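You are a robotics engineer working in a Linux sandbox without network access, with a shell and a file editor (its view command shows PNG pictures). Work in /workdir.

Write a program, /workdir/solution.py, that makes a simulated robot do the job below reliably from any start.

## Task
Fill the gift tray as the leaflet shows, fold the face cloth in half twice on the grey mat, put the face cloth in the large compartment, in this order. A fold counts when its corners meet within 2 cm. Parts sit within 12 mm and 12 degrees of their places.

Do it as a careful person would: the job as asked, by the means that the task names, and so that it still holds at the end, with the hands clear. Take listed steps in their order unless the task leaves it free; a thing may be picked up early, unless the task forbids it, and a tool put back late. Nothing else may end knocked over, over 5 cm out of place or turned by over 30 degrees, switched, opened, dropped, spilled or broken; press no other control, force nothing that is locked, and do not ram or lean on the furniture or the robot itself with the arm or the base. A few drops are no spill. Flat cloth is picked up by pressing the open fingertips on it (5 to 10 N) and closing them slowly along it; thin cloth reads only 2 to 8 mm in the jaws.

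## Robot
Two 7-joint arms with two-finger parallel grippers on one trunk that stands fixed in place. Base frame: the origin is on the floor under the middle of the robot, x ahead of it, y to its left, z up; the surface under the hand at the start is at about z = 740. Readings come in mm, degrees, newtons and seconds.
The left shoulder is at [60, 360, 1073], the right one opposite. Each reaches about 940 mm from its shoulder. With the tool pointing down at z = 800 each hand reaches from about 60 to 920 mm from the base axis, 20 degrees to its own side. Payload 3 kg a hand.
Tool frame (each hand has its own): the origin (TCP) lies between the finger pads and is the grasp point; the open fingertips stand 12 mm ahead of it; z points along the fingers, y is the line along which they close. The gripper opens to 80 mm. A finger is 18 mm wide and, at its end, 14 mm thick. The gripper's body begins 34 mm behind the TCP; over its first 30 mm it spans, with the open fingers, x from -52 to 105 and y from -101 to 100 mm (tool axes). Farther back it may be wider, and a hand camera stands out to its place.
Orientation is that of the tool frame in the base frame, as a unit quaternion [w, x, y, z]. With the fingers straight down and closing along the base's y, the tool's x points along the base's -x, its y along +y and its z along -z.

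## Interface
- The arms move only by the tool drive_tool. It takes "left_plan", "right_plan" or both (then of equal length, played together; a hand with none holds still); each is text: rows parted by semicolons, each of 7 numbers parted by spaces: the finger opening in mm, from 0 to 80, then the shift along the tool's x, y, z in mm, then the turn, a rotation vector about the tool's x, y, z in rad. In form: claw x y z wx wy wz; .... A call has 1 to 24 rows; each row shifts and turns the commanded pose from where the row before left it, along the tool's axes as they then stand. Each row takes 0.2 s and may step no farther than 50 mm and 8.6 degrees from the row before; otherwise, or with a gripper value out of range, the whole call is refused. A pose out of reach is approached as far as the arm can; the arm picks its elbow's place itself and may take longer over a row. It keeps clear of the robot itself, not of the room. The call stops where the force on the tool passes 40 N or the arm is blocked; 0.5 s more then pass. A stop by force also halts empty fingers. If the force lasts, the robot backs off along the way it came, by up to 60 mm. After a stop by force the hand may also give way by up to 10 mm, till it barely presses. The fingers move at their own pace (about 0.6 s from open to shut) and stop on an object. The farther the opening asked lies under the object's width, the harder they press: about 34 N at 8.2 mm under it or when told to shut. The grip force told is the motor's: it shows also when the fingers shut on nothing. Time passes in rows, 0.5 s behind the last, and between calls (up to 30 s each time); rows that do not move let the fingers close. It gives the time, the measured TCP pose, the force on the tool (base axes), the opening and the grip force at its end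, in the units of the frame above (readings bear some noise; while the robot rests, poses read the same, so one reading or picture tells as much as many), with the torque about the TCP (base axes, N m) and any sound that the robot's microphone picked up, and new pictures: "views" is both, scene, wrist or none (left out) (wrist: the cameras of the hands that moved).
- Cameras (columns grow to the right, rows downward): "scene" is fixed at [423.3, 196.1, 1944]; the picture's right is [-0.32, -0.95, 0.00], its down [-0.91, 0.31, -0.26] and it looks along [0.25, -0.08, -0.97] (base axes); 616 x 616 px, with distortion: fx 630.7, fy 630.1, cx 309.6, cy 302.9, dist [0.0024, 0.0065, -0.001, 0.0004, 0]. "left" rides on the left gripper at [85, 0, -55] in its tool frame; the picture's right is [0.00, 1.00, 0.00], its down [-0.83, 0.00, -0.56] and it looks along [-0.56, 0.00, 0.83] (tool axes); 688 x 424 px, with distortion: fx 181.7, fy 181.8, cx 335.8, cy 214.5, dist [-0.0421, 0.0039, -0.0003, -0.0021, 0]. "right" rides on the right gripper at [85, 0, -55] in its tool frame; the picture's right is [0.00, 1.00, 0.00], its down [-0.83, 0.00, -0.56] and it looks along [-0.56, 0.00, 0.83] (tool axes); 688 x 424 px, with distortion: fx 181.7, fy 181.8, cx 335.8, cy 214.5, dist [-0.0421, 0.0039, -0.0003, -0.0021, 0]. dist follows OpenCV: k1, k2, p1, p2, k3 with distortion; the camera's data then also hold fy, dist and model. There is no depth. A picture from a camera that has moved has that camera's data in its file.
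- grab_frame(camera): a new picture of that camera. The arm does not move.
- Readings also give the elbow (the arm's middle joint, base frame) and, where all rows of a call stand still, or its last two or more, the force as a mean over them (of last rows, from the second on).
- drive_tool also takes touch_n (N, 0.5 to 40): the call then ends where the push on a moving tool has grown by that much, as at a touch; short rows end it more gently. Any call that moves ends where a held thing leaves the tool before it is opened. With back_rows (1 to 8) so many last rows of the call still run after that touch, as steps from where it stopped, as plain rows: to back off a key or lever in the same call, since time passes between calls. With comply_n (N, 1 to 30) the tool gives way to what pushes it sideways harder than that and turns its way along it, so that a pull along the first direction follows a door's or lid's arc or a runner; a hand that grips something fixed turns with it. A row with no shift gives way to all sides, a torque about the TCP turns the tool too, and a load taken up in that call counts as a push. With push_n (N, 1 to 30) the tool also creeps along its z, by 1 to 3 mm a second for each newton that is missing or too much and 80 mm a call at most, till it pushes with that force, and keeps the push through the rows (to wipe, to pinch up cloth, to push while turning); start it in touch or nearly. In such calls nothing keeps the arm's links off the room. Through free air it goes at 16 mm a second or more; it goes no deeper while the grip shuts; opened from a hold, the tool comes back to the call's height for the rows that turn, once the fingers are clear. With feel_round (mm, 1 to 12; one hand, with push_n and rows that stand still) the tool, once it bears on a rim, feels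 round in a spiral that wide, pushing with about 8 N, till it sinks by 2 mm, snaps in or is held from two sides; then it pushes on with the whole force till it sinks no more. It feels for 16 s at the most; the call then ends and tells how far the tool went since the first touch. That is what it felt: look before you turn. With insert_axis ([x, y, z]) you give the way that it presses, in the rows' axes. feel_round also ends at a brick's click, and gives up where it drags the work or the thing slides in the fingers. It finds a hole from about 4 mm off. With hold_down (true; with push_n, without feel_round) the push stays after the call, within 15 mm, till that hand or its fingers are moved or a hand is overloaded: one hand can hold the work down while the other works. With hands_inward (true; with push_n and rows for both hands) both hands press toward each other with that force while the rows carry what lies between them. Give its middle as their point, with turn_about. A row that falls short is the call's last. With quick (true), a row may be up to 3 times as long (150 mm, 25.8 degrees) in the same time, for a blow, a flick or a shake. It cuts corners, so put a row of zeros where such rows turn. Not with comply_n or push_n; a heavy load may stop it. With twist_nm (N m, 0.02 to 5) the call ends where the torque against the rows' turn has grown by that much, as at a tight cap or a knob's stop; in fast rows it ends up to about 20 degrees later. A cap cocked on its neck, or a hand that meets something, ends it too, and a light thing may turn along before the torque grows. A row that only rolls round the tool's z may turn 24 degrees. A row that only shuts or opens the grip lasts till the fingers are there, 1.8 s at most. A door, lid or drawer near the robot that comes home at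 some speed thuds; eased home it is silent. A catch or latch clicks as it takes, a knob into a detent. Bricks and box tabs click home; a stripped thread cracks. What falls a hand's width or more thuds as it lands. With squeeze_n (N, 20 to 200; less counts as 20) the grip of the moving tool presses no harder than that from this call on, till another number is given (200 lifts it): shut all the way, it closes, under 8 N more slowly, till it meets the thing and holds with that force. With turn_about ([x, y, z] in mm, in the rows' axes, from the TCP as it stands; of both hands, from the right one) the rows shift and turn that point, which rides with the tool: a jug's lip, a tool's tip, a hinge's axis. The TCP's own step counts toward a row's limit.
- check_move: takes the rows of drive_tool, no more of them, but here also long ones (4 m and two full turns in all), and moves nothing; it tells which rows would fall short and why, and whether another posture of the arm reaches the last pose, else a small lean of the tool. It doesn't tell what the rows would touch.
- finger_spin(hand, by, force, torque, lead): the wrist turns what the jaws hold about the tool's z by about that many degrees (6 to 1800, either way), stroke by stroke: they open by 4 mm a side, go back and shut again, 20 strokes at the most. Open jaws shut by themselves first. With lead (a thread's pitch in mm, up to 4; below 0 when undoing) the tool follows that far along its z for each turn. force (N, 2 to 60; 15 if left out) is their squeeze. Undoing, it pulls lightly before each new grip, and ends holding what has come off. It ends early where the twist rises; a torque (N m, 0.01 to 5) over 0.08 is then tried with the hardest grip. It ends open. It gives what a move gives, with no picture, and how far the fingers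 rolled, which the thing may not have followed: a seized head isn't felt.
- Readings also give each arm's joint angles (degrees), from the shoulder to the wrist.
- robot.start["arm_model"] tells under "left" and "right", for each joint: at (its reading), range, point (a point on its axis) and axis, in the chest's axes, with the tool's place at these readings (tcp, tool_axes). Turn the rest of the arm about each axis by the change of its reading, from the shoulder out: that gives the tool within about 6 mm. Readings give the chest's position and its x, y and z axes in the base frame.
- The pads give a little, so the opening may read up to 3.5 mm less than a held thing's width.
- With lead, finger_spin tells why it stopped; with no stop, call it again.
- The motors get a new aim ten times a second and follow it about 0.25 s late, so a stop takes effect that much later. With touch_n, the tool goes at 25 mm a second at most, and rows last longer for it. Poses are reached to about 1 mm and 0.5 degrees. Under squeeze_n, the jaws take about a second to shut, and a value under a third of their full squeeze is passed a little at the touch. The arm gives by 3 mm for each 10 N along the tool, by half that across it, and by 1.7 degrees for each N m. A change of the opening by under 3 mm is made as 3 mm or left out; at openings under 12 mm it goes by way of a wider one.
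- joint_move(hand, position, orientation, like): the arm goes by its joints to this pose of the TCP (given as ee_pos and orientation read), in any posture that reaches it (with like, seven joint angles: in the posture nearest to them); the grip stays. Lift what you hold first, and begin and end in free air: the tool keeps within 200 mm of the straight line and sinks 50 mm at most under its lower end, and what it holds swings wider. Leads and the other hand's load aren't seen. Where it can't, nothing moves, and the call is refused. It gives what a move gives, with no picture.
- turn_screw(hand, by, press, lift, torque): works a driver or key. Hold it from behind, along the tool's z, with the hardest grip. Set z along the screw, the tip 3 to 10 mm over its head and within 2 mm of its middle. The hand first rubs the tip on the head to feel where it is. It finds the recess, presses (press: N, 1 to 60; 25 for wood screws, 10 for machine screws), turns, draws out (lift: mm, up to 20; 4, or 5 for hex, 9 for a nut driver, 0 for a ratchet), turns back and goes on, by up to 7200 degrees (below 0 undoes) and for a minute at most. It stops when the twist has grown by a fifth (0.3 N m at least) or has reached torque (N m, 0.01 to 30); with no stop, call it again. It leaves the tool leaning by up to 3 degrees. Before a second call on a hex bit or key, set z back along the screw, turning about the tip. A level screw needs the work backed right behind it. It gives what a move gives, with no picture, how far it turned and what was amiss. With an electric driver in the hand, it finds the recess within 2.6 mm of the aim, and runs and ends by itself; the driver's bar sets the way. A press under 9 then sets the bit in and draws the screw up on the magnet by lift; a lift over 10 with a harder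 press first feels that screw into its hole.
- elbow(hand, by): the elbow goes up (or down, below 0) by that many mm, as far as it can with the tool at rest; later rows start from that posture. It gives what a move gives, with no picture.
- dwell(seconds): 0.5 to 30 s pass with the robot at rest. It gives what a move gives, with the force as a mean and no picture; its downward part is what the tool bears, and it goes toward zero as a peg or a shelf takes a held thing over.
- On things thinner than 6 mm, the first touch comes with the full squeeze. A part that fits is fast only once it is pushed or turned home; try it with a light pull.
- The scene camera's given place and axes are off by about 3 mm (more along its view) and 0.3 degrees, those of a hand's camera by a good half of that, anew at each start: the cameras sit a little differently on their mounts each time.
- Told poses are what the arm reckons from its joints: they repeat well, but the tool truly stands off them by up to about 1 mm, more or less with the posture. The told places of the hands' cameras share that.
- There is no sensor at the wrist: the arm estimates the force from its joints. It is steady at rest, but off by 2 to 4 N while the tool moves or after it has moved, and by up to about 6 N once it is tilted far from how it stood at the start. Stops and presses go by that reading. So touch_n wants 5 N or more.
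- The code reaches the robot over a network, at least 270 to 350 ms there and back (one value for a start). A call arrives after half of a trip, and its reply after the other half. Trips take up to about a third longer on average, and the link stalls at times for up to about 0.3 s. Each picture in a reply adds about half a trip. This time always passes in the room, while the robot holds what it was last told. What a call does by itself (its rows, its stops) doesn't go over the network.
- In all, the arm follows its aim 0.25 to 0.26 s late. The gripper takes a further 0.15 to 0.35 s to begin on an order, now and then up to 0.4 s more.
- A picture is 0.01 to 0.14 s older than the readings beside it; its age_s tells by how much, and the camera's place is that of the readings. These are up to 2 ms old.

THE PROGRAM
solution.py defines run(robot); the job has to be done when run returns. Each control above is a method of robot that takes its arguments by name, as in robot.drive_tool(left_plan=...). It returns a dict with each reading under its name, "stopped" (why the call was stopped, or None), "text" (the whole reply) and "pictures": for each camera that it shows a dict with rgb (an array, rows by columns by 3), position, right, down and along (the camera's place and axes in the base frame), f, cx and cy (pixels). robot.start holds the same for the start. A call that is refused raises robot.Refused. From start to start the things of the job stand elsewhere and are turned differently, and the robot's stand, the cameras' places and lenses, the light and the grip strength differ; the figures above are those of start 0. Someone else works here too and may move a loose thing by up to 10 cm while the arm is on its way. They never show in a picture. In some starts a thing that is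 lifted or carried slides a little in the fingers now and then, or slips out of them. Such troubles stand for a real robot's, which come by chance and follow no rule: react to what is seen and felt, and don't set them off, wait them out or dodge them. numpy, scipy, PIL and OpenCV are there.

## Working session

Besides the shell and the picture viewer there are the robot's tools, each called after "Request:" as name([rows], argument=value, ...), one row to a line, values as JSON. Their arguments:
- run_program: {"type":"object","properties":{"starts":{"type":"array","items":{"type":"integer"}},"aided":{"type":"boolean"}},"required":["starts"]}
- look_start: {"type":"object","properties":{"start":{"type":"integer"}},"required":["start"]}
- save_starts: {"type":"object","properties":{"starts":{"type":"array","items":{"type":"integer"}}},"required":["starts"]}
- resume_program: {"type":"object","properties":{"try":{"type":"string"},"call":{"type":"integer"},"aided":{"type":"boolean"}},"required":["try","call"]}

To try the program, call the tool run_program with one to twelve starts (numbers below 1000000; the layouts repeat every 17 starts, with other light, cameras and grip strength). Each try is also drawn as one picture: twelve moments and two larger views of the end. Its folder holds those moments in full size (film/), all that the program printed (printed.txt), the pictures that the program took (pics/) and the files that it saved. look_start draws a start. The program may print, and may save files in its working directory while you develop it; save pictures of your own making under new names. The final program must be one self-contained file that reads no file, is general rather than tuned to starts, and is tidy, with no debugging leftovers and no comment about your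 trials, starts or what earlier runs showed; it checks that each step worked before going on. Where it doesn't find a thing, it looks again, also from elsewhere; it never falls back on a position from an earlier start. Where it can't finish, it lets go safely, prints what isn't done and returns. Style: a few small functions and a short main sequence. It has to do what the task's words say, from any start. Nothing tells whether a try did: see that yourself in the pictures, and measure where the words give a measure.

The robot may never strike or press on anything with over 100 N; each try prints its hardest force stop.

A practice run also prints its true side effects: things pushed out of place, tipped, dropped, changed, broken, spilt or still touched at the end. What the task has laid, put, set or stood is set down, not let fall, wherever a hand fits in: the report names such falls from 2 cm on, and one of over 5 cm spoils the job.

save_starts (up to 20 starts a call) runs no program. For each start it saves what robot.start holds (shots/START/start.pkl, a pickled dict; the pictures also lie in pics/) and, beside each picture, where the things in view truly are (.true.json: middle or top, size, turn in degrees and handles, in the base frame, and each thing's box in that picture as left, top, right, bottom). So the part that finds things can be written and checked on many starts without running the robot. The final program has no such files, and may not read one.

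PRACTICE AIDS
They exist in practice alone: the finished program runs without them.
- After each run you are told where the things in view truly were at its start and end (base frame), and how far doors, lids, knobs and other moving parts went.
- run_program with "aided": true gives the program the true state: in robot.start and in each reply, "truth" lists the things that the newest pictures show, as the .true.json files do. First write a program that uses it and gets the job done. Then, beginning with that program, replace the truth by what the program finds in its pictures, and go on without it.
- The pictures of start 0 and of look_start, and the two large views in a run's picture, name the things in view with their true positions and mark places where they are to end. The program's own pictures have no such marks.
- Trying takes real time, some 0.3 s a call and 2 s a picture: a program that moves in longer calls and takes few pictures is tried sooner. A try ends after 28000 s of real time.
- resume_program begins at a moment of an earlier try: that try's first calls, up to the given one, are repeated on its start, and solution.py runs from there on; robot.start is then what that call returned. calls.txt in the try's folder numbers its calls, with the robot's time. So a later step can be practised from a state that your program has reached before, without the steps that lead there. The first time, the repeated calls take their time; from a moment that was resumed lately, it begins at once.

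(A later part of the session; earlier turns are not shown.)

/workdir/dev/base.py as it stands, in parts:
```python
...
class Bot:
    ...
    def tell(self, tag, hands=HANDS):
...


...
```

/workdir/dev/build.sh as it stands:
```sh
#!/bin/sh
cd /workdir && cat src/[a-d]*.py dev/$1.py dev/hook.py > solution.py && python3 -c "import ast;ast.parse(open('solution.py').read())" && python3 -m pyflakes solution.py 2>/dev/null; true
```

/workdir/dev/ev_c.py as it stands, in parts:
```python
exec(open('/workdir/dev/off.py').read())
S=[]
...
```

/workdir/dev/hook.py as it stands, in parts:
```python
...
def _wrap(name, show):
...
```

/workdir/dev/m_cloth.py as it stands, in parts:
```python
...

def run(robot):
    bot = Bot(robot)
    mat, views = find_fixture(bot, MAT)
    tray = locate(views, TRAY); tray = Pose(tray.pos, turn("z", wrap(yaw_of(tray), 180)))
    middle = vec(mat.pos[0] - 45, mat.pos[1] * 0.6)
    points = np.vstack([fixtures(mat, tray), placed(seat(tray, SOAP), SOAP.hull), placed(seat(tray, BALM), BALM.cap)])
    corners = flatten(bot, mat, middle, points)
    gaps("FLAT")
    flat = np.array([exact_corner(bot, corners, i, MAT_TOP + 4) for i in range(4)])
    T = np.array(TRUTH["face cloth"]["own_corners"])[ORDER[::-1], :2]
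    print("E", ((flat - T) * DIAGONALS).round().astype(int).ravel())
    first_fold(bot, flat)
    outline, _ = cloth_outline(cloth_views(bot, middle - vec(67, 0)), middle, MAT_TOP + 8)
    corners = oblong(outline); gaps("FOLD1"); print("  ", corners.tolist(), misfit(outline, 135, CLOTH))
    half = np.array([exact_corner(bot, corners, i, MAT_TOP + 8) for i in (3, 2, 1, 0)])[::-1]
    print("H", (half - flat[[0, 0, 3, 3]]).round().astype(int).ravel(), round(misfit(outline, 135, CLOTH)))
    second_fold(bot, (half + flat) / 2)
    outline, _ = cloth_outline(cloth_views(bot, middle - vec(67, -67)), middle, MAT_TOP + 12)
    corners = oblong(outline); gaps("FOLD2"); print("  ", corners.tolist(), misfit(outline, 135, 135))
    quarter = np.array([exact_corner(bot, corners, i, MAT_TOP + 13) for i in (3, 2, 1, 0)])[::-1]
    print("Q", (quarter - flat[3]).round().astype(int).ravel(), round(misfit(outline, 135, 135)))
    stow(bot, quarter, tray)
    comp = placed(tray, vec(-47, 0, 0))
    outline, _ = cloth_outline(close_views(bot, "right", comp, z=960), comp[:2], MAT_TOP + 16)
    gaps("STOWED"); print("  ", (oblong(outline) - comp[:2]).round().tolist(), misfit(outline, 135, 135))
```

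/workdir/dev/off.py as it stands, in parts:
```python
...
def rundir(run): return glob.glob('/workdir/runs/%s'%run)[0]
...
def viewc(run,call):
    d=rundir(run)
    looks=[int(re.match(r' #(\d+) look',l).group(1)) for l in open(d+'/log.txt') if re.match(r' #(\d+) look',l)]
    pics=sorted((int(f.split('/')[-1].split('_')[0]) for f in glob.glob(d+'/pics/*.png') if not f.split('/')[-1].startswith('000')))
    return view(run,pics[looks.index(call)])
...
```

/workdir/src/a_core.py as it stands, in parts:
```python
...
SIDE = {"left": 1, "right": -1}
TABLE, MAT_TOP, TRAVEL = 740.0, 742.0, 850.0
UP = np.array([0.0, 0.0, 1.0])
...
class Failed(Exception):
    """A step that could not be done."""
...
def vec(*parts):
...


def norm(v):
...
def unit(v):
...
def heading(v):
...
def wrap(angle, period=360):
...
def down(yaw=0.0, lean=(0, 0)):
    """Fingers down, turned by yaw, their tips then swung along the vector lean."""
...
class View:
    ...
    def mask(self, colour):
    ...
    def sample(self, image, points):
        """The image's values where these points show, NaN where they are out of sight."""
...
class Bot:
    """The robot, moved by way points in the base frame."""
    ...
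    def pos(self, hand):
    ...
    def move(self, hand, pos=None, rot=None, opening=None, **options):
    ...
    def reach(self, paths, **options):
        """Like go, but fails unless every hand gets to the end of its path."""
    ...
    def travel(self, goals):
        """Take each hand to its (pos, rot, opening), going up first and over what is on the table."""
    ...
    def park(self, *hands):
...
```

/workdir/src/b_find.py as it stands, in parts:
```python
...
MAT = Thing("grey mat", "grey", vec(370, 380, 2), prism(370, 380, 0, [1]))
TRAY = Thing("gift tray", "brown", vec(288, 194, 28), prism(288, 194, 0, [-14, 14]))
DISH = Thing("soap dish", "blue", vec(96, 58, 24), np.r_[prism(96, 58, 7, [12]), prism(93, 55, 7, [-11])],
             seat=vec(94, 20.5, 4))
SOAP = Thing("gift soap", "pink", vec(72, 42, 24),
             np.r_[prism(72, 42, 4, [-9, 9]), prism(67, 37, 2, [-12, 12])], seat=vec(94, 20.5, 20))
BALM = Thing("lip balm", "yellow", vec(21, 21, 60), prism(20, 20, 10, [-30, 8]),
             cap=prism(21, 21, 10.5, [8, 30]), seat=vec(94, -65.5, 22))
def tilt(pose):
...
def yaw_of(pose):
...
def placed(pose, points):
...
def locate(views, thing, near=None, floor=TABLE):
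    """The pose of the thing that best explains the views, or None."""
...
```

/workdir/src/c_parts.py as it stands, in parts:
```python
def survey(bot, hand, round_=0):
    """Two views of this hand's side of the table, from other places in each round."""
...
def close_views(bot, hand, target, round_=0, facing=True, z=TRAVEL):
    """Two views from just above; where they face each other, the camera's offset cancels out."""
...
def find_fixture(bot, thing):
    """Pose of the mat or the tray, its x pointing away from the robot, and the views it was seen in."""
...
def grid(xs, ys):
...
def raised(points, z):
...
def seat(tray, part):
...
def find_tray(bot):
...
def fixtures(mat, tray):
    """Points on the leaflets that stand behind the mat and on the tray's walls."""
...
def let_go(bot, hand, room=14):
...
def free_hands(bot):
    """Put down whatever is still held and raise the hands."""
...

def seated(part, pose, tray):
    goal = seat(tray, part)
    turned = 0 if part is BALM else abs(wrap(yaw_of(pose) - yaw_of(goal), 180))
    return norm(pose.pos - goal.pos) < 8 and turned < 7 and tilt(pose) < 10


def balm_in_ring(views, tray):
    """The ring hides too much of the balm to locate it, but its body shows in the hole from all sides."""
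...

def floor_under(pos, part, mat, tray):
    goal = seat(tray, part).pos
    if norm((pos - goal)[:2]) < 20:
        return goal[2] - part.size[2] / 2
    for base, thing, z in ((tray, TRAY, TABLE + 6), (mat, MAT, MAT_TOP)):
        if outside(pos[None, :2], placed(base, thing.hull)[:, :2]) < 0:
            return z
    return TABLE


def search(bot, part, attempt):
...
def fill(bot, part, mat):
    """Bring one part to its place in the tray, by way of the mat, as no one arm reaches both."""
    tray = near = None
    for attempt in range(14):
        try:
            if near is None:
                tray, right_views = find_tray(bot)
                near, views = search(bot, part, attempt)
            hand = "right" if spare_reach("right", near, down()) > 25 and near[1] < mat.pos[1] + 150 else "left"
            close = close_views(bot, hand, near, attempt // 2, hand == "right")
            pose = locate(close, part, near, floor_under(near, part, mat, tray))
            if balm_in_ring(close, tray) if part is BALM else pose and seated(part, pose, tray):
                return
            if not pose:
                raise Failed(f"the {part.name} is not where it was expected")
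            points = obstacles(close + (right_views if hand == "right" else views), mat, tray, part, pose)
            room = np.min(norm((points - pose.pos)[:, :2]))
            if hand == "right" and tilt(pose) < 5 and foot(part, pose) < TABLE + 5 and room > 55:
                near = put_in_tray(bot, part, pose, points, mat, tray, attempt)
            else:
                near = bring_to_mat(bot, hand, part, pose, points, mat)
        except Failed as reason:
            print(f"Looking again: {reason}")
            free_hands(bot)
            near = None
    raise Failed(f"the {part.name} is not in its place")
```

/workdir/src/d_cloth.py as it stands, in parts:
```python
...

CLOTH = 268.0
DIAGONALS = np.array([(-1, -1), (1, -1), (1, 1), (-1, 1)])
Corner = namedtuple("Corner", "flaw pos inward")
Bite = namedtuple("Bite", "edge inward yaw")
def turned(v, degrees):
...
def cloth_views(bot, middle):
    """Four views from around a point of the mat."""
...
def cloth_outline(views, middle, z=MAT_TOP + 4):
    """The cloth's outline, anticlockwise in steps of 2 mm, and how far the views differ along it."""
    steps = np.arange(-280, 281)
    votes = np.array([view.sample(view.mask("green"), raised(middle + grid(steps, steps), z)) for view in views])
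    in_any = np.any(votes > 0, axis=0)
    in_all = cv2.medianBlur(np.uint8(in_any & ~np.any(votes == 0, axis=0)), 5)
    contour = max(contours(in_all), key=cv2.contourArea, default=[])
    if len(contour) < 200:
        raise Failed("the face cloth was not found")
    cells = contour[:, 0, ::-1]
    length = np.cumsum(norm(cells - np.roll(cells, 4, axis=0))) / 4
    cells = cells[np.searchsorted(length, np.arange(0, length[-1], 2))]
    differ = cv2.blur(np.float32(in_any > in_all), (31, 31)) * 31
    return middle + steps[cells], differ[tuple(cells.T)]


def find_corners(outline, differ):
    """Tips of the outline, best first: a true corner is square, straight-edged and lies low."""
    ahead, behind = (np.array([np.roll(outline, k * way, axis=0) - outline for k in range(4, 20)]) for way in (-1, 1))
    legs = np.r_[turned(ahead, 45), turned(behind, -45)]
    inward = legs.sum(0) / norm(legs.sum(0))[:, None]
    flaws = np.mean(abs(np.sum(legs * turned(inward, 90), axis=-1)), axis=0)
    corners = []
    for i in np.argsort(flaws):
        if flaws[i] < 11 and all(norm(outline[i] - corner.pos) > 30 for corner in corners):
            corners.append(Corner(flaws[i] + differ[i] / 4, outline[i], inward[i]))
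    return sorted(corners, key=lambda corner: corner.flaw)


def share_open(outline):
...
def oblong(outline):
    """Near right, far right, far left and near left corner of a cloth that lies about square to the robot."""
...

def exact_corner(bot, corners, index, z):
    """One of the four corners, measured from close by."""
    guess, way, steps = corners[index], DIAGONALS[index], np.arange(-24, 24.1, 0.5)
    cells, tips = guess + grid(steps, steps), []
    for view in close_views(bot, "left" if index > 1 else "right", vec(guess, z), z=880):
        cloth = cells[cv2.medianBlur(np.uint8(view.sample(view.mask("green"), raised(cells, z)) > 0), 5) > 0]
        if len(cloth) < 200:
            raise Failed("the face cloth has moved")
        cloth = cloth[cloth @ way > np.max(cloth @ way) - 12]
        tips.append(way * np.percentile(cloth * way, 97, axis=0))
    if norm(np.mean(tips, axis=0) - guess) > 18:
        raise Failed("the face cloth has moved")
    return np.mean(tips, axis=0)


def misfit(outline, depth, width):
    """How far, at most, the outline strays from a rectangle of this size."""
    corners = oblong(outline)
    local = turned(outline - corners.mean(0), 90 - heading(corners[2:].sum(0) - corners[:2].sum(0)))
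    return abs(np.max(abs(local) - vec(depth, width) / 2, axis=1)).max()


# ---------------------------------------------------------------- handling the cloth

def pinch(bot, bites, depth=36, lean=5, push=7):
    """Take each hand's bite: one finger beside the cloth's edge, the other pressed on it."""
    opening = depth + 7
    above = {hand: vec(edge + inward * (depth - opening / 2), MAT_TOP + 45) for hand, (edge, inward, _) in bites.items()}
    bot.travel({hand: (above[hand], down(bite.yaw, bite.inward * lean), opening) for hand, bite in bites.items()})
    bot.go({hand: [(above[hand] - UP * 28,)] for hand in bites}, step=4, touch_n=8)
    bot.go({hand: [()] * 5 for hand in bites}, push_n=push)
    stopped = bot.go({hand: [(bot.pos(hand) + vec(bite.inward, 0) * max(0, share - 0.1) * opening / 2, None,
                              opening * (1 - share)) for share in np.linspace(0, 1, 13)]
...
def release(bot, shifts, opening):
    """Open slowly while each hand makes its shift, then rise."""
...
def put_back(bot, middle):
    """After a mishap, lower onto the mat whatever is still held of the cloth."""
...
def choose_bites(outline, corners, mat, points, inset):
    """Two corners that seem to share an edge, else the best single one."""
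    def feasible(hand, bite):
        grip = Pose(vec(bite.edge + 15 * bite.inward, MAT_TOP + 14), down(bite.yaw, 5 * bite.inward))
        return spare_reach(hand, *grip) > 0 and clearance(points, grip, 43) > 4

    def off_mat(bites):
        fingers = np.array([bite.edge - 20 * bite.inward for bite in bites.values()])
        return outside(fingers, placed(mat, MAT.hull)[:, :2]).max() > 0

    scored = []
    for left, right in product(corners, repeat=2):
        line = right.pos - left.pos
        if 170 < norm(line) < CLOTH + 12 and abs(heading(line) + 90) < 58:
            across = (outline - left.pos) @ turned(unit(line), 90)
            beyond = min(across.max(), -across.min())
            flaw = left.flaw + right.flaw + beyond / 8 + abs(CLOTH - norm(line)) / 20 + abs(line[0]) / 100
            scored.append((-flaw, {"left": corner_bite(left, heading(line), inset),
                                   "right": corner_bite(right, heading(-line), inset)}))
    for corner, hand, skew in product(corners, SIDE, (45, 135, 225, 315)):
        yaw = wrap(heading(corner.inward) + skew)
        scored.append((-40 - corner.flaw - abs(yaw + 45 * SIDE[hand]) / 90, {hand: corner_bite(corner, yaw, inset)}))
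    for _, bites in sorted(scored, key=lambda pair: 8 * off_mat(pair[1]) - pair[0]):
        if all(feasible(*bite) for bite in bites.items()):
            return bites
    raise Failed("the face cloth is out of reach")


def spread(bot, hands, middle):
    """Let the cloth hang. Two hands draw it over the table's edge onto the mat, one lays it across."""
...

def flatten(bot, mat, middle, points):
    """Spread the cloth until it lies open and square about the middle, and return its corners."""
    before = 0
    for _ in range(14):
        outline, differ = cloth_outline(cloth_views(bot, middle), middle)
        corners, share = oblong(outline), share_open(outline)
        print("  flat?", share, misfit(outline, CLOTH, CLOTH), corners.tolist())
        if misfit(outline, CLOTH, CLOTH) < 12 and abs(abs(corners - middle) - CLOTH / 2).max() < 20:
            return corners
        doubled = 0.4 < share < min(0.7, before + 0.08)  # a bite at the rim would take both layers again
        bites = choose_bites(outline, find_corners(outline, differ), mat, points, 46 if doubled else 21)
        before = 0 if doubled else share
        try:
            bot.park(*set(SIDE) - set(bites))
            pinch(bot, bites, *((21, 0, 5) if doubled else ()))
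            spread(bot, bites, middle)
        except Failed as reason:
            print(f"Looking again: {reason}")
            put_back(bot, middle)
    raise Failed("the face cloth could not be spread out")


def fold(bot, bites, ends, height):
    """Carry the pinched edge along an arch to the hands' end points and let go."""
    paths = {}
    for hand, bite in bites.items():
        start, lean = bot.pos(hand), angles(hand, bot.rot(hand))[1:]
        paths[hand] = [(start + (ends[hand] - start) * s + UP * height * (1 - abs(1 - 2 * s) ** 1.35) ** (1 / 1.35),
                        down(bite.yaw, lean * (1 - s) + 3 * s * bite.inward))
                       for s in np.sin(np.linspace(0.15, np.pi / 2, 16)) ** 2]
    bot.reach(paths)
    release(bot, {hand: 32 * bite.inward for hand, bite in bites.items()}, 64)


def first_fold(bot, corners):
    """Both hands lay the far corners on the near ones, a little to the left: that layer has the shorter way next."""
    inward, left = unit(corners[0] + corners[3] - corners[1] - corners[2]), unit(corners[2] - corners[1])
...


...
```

View /tmp/a.png

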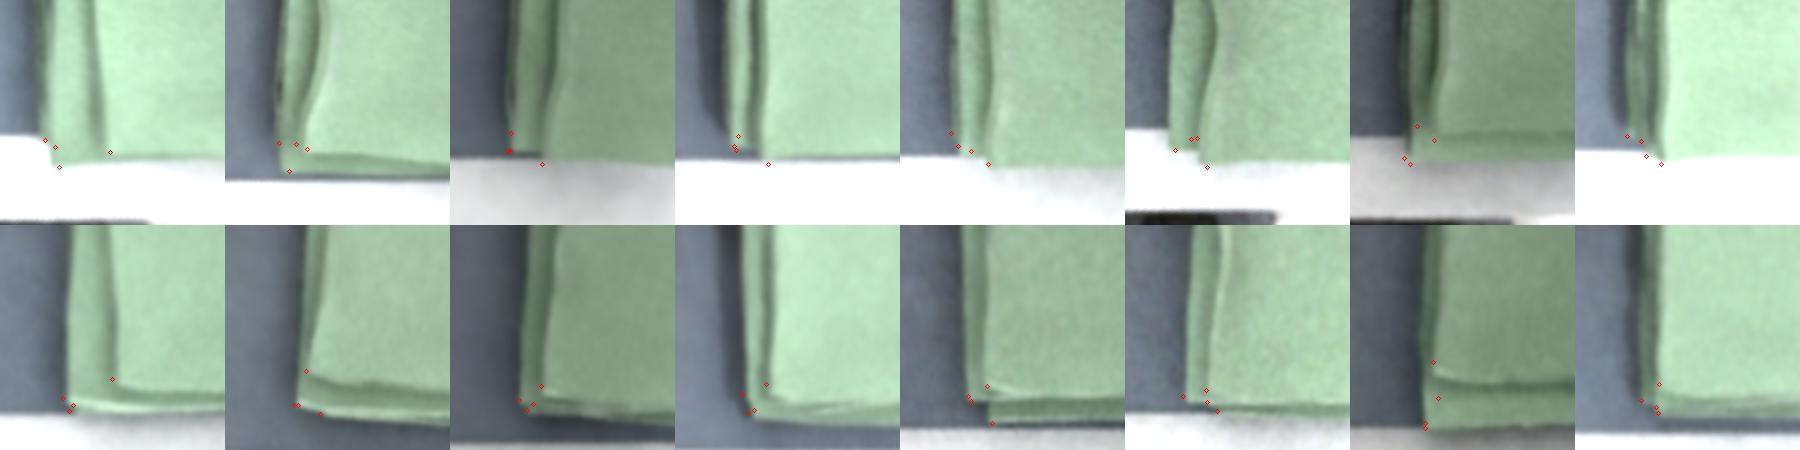

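```bash
cd /workdir && python3 - <<'E'
s=open('src/d_cloth.py').read()
i=s.index('def exact_corner'); j=s.index('def misfit')
s=s[:i]+'''def exact_corner(bot, corners, index, z):
    """One of the four corners as measured from close by, and the views of it."""
    guess, way, steps = corners[index], DIAGONALS[index], np.arange(-28, 28.1, 0.5)
    cells, tips = guess + grid(steps, steps), []
    views = close_views(bot, hand_for(corners, index), vec(guess, z), z=880)
    for view in views:
        cloth = cells[cv2.medianBlur(np.uint8(view.sample(view.mask("green"), raised(cells, z)) > 0), 5) > 0]
        if len(cloth) > 200:
            cloth = cloth[cloth @ way > np.max(cloth @ way) - 12]
            tips.append(way * np.percentile(cloth * way, 97, axis=0))
    if len(tips) < 2 or norm(np.mean(tips, axis=0) - guess) > 24:
        raise Failed("the face cloth has moved")
    return np.mean(tips, axis=0), views


def hand_for(corners, index):
    return "left" if index > 1 and corners[index][1] > 0 else "right"


def top_shortfall(views, corners, z):
    """How far the top layer's edge, a step from shade to light, lies inside the near left corner."""
    inward, depths, found = unit(corners[0] - corners[3]), np.arange(-8, 46), []
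    points = corners[3] + grid(np.arange(12, 25), depths) @ np.array([turned(inward, 90), inward])
    for view in views:
        profile = np.log(view.sample(view.rgb[..., 1], raised(points, z)).mean(0))
        rise = np.nan_to_num(profile[4:] - profile[:-4])
        last = np.flatnonzero(np.r_[True, rise[1:] > 0.065])[-1]
        found.append(depths[2 + max(range(max(last - 4, 0), last + 1), key=lambda i: rise[i])])
    return np.mean(found)


'''+s[j:]
open('src/d_cloth.py','w').write(s)
E
cat > dev/ev_q.py <<'E'
exec(open('/workdir/dev/off.py').read())
for s in (0,5,4,6,8,9,15,16):
    run='025_start%d'%s; L=open(rundir(run)+'/log.txt').read().split('\n')
    i=[k for k,l in enumerate(L) if l.startswith('FOLD2')][0]
    C=np.array(eval([re.search(r'cloth (\[\[.*\]\])',l).group(1) for l in L[:i] if re.search(r'cloth \[\[',l)][-1]))
    corners=np.array(eval(L[i+1][:L[i+1].rindex(']')+1].strip()))
    calls=[int(re.match(r' #(\d+) look',l).group(1)) for l in L[i:] if re.match(r' #(\d+) look',l)][:2]
    V=[viewc(run,n) for n in calls]; close_views=lambda *a,**k: V
    corners[3]=exact_corner(None,corners,3,MAT_TOP+13)[0]
    print(s,C[:,1].max()-C[C[:,2].argmax(),1],[top_shortfall([v],corners,MAT_TOP+26) for v in V])
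E
python3 dev/ev_q.py | sed 's/np.float64//g'
```

```text
0 21 [(21.0), (26.0)]
5 7 [(7.0), (8.0)]
4 11 [(12.0), (12.0)]
6 11 [(10.0), (14.0)]
8 11 [(12.0), (10.0)]
9 11 [(10.0), (14.0)]
15 7 [(1.0), (9.0)]
16 10 [(11.0), (10.0)]
```

```bash
cd /workdir && python3 - <<'E'
s=open('src/c_parts.py').read()
i=s.index('def seated('); j=s.index('def floor_under')
s=s[:i]+'''def in_place(views, part, tray):
    goal = seat(tray, part)
    if part is BALM:  # its ring hides too much to locate it, but its body shows in the hole from all sides
        axis = goal.pos - np.outer(range(10, 24), UP)
        return all(np.mean(view.sample(view.mask("yellow"), axis)) > 0.6 for view in views)
    pose = locate(views, part, goal.pos, goal.pos[2] - part.size[2] / 2)
    return pose and norm(pose.pos - goal.pos) < 8 and abs(wrap(yaw_of(pose) - yaw_of(goal), 180)) < 7 and tilt(pose) < 10


'''+s[j:]
s=s.replace('''            pose = locate(close, part, near, floor_under(near, part, mat, tray))
            if balm_in_ring(close, tray) if part is BALM else pose and seated(part, pose, tray):
                return
''','''            if in_place(close, part, tray):
                return
            pose = locate(close, part, near, floor_under(near, part, mat, tray))
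''')
open('src/c_parts.py','w').write(s)

s=open('src/d_cloth.py').read()
s=s.replace('''    steps = np.arange(-280, 281)
    votes = np.array([view.sample(view.mask("green"), raised(middle + grid(steps, steps), z)) for view in views])''','''    places = middle + grid(np.arange(-280, 281), np.arange(-450, 451))
    votes = np.array([view.sample(view.mask("green"), raised(places, z)) for view in views])''')
s=s.replace('return middle + steps[cells], differ[tuple(cells.T)]','return places[tuple(cells.T)], differ[tuple(cells.T)]')
s=s.replace('''def find_corners(''','''def find_cloth(bot, middle):
    try:
        return cloth_outline(cloth_views(bot, middle), middle)
    except Failed:
        return cloth_outline(survey(bot, "left") + survey(bot, "right"), middle)


def find_corners(''')
s=s.replace('''            return bites
    raise Failed("the face cloth is out of reach")
''','''            return bites
    return {}
''')
i=s.index('def flatten'); j=s.index('def fold(')
s=s[:i]+'''def flatten(bot, mat, tray, middle):
    """Spread the cloth until it lies open and square about the middle, and return its corners."""
    points = np.r_[fixtures(mat, tray), placed(seat(tray, SOAP), SOAP.hull), placed(seat(tray, BALM), BALM.cap)]
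    before = 0
    for _ in range(14):
        outline, differ = find_cloth(bot, middle)
        corners, tips, share = oblong(outline), find_corners(outline, differ), share_open(outline)
        if misfit(outline, CLOTH, CLOTH) < 12 and abs(abs(corners - middle) - CLOTH / 2).max() < 20:
            return np.array([exact_corner(bot, corners, index, MAT_TOP + 4)[0] for index in range(4)])
        doubled = 0.4 < share < min(0.7, before + 0.08)  # a bite at the rim would take both layers again
        before = 0 if doubled else share
        at_rim = not doubled and choose_bites(outline, tips, mat, points, 21)
        bites = at_rim or choose_bites(outline, tips, mat, points, 46)
        if not bites:
            raise Failed("the face cloth is out of reach")
        try:
            bot.park(*set(SIDE) - set(bites))
            pinch(bot, bites, *(() if at_rim else (21, 0, 5)))
            spread(bot, bites, middle)
        except Failed as reason:
            print(f"Looking again: {reason}")
            put_back(bot, middle)
    raise Failed("the face cloth could not be spread out")


'''+s[j:]
i=s.index('def first_fold')
s=s[:i]+'''def folded_corners(bot, middle, size, z):
    outline, _ = cloth_outline(cloth_views(bot, middle), middle, z)
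    if misfit(outline, *size) > 16:
        raise Failed("the face cloth is not neatly folded")
    return oblong(outline)


def slide(bot, hand, spot, shift):
    """Press the shut fingers on the top layer and draw it along."""
    bot.park(*set(SIDE) - {hand})
    bot.travel({hand: (spot + UP * 32, down(), 0)})
    bot.move(hand, spot + UP * 6, step=4, touch_n=6)
    bot.move(hand, push_n=6, still=3)
    bot.move(hand, bot.pos(hand) + vec(shift, 0), step=2, push_n=6, still=1)
    bot.move(hand, vec(bot.pos(hand)[:2], TRAVEL), step=20)


def match_corner(bot, flat, half, index, crease):
    """Slide the top layer until this near corner lies on the one below, as the outline and the crease tell."""
    for attempt in range(4):
        half[index], half[crease] = (exact_corner(bot, half, i, MAT_TOP + 8)[0] for i in (index, crease))
        beyond, depth = flat[index][0] - half[index][0], half[crease][0] - flat[index][0]
        shift = beyond if beyond > 6 else min(0, CLOTH + 2 - 2 * depth)
        if abs(shift) < 7 + 2 * attempt and norm(half[index] - flat[index]) < 16:
            return
        slide(bot, hand_for(half, index), vec(flat[index] - DIAGONALS[index] * (50, 28), MAT_TOP + 12), (shift, 0))
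    raise Failed("the corners of the first fold do not meet")


def smooth_top(bot, corners, floor, allowed):
    """Draw the top one of the four layers out to the corners of the others."""
    for attempt in range(4):
        corners[3], views = exact_corner(bot, corners, 3, floor + 13)
        short, inward = top_shortfall(views, corners, floor + 26), unit(corners[0] - corners[3])
        if short < min(allowed + 2 * attempt, 18):
            return
        spot = corners[3] + (short + 24) * inward + 26 * turned(inward, 90)
        slide(bot, hand_for(corners, 3), vec(spot, floor + 24), -min(short - 4, 18) * inward)
    raise Failed("the corners of the second fold do not meet")


def first_fold(bot, flat):
    """Both hands lay the far corners on the near ones, a little to the left: that layer has the shorter way next."""
    inward, left = unit(flat[0] + flat[3] - flat[1] - flat[2]), unit(flat[2] - flat[1])
    bites = {"right": Bite(flat[1] + 16 * left, inward, heading(left)),
             "left": Bite(flat[2] - 16 * left, inward, heading(-left))}
    pinch(bot, bites)
    fold(bot, bites, {"right": vec(flat[0] + 23 * left - 33 * inward, MAT_TOP + 23),
                      "left": vec(flat[3] - 14 * left - 32 * inward, MAT_TOP + 23)}, 95)
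    half = folded_corners(bot, flat.mean(0) + inward * CLOTH / 4, (CLOTH / 2, CLOTH), MAT_TOP + 8)
    match_corner(bot, flat, half, 3, 2)
    match_corner(bot, flat, half, 0, 1)
    return (flat[0] + half[0]) / 2, (flat[3] + half[3]) / 2


def second_fold(bot, right, left):
    """The right hand lays both layers of the near right corner on the left one."""
    inward = unit(left - right)
    back = turned(inward, -90)
    bites = {"right": Bite(right + 50 * back, inward, heading(back))}
    bot.park("left")
    pinch(bot, bites, 42, 9)
    fold(bot, bites, {"right": vec(left + 50 * back - 38 * inward, MAT_TOP + 32)}, 85)
    corners = folded_corners(bot, left + (back - inward) * CLOTH / 4, (CLOTH / 2, CLOTH / 2), MAT_TOP + 12)
    smooth_top(bot, corners, MAT_TOP, 15)
    if norm(corners[3] - left) > 17:
        raise Failed("the corners of the second fold do not meet")
    return corners


def take_spine(bot, corners):
    """Pinch the folded cloth lightly by its closed side, and lift that."""
    for _ in range(3):
        try:
            near, far = (exact_corner(bot, corners, index, MAT_TOP + 13)[0] for index in (0, 1))
            inward, yaw = turned(unit(far - near), 90), heading(far - near)
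            pinch(bot, {"right": Bite((near + far) / 2 - 8 * inward, inward, yaw)}, 42, 9, 9)
            return bot.reach({"right": [(bot.pos("right") + vec(-10 * inward, 20),)]}, step=20)
        except Failed as reason:
            print(f"Looking again: {reason}")
            let_go(bot, "right", 50)
            corners = folded_corners(bot, corners.mean(0), (CLOTH / 2, CLOTH / 2), MAT_TOP + 12)
    raise Failed("the folded face cloth could not be taken up")


def stow(bot, corners, tray):
    """Draw the folded cloth over the tray's wall into the large compartment."""
    take_spine(bot, corners)
    bot.reach({"right": [(placed(tray, vec(-42, y, z)), tray.rot * down(0, (0, lean)))
                         for y, z, lean in ((135, 52, P["lean"]), (60, 48, P["lean"]), (-26, 38, P["lean"]), (-46, 35, min(P["lean"], 5)))]}, step=22)
    release(bot, {"right": vec(0, 12)}, 60)
    middle = placed(tray, COMPARTMENT)
    outline, _ = cloth_outline(close_views(bot, "right", middle, z=960), middle[:2], middle[2] + 12)
    within = abs(turned(outline - middle[:2], -yaw_of(tray))).max() < 94
    if not within or misfit(outline, CLOTH / 2, CLOTH / 2) > 20:
        raise Failed("the face cloth does not lie folded in the large compartment")
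    smooth_top(bot, oblong(outline), middle[2], 12)
'''
s=s.replace('CLOTH = 268.0\n','CLOTH = 268.0\nCOMPARTMENT = vec(-47, 0, -8)  # the middle of its floor in the tray\n')
open('src/d_cloth.py','w').write(s)
open('src/e_main.py','w').write('''

# ---------------------------------------------------------------- the job

def fold_and_stow(bot, mat):
    middle = vec(mat.pos[0] - 45, 0.6 * mat.pos[1])  # on the mat, and in reach of both arms
    for _ in range(5):
        try:
            flat = flatten(bot, mat, find_fixture(bot, TRAY)[0], middle)
            corners = second_fold(bot, *first_fold(bot, flat))
            tray, _ = find_tray(bot)
            stow(bot, corners, tray)
            return tray
        except Failed as reason:
            print(f"Starting over with the face cloth: {reason}")
            put_back(bot, middle)
    raise Failed("the face cloth does not lie folded in the large compartment")


def run(robot):
    bot = Bot(robot)
    to_do = [f"put the {part.name} in the tray" for part in (DISH, SOAP, BALM)] + ["fold and put away the face cloth"]
    try:
        mat, _ = find_fixture(bot, MAT)
        for part in (DISH, SOAP, BALM):
            fill(bot, part, mat)
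            del to_do[0]
        tray = fold_and_stow(bot, mat)
        to_do = ["see that the parts still sit in the tray"]
        for part in (SOAP, BALM):
            if not in_place(close_views(bot, "right", seat(tray, part).pos), part, tray):
                fill(bot, part, mat)
        bot.park(*SIDE)
        print("Done.")
    except (Failed, robot.Refused) as reason:
        print(f"Stopped, because {reason}. Not done: {'; '.join(to_do)}.")
        free_hands(bot)
''')
open('dev/m_cloth.py','w').write('''
P = {}
def run(robot):
    bot = Bot(robot)
    P["lean"] = 0 if int(TRUTH["soap dish"]["centre"][0]) in (870, 788, 617, 806) else 20; print("P", P)
    mat, views = find_fixture(bot, MAT)
    fold_and_stow(bot, mat)
''')
open('dev/hook.py','a').write('''
_ORDER = []
def _gaps(tag):
    if "own_corners" not in TRUTH.get("face cloth", {}): return ""
    C = np.array(TRUTH["face cloth"]["own_corners"])[:, :2]
    if tag == "flatten":
        _ORDER[:] = [int(np.argmax(C @ w)) for w in ((-1, 1), (1, 1), (1, -1), (-1, -1))]; return ""
    C = C[_ORDER or [0, 1, 2, 3]]; far = max(int(norm(C[i] - C[j])) for i in range(4) for j in range(i))
    rel = np.array([C[1] - C[0], C[2] - C[3]]) if far > 150 else C[1:] - C[0]
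    return "\\nG %s %d %s" % (tag, max(norm(rel)) if far > 150 else far, str(np.round(rel).astype(int).tolist()).replace(" ", ""))
for _n in ("flatten", "fold", "slide"): _wrap(_n, lambda r, *a, n=_n: _gaps(n) + (" by %s" % np.round(a[3]) if n == "slide" else ""))
_wrap("top_shortfall", lambda r, *a: "%.1f" % r + _gaps("short%.0f" % r))
_wrap("exact_corner", lambda r, b, c, i, z: "%d %s" % (i, r[0]))
_wrap("misfit", lambda r, *a: "%.1f" % r)
''')
E
sed -i 's/\[a-d\]/[a-e]/' dev/build.sh; echo > dev/m_all.py; cat dev/build.sh; dev/build.sh m_cloth; python3 -c "import solution"
```

```text
#!/bin/sh
cd /workdir && cat src/[a-e]*.py dev/$1.py dev/hook.py > solution.py && python3 -c "import ast;ast.parse(open('solution.py').read())" && python3 -m pyflakes solution.py 2>/dev/null; true
```

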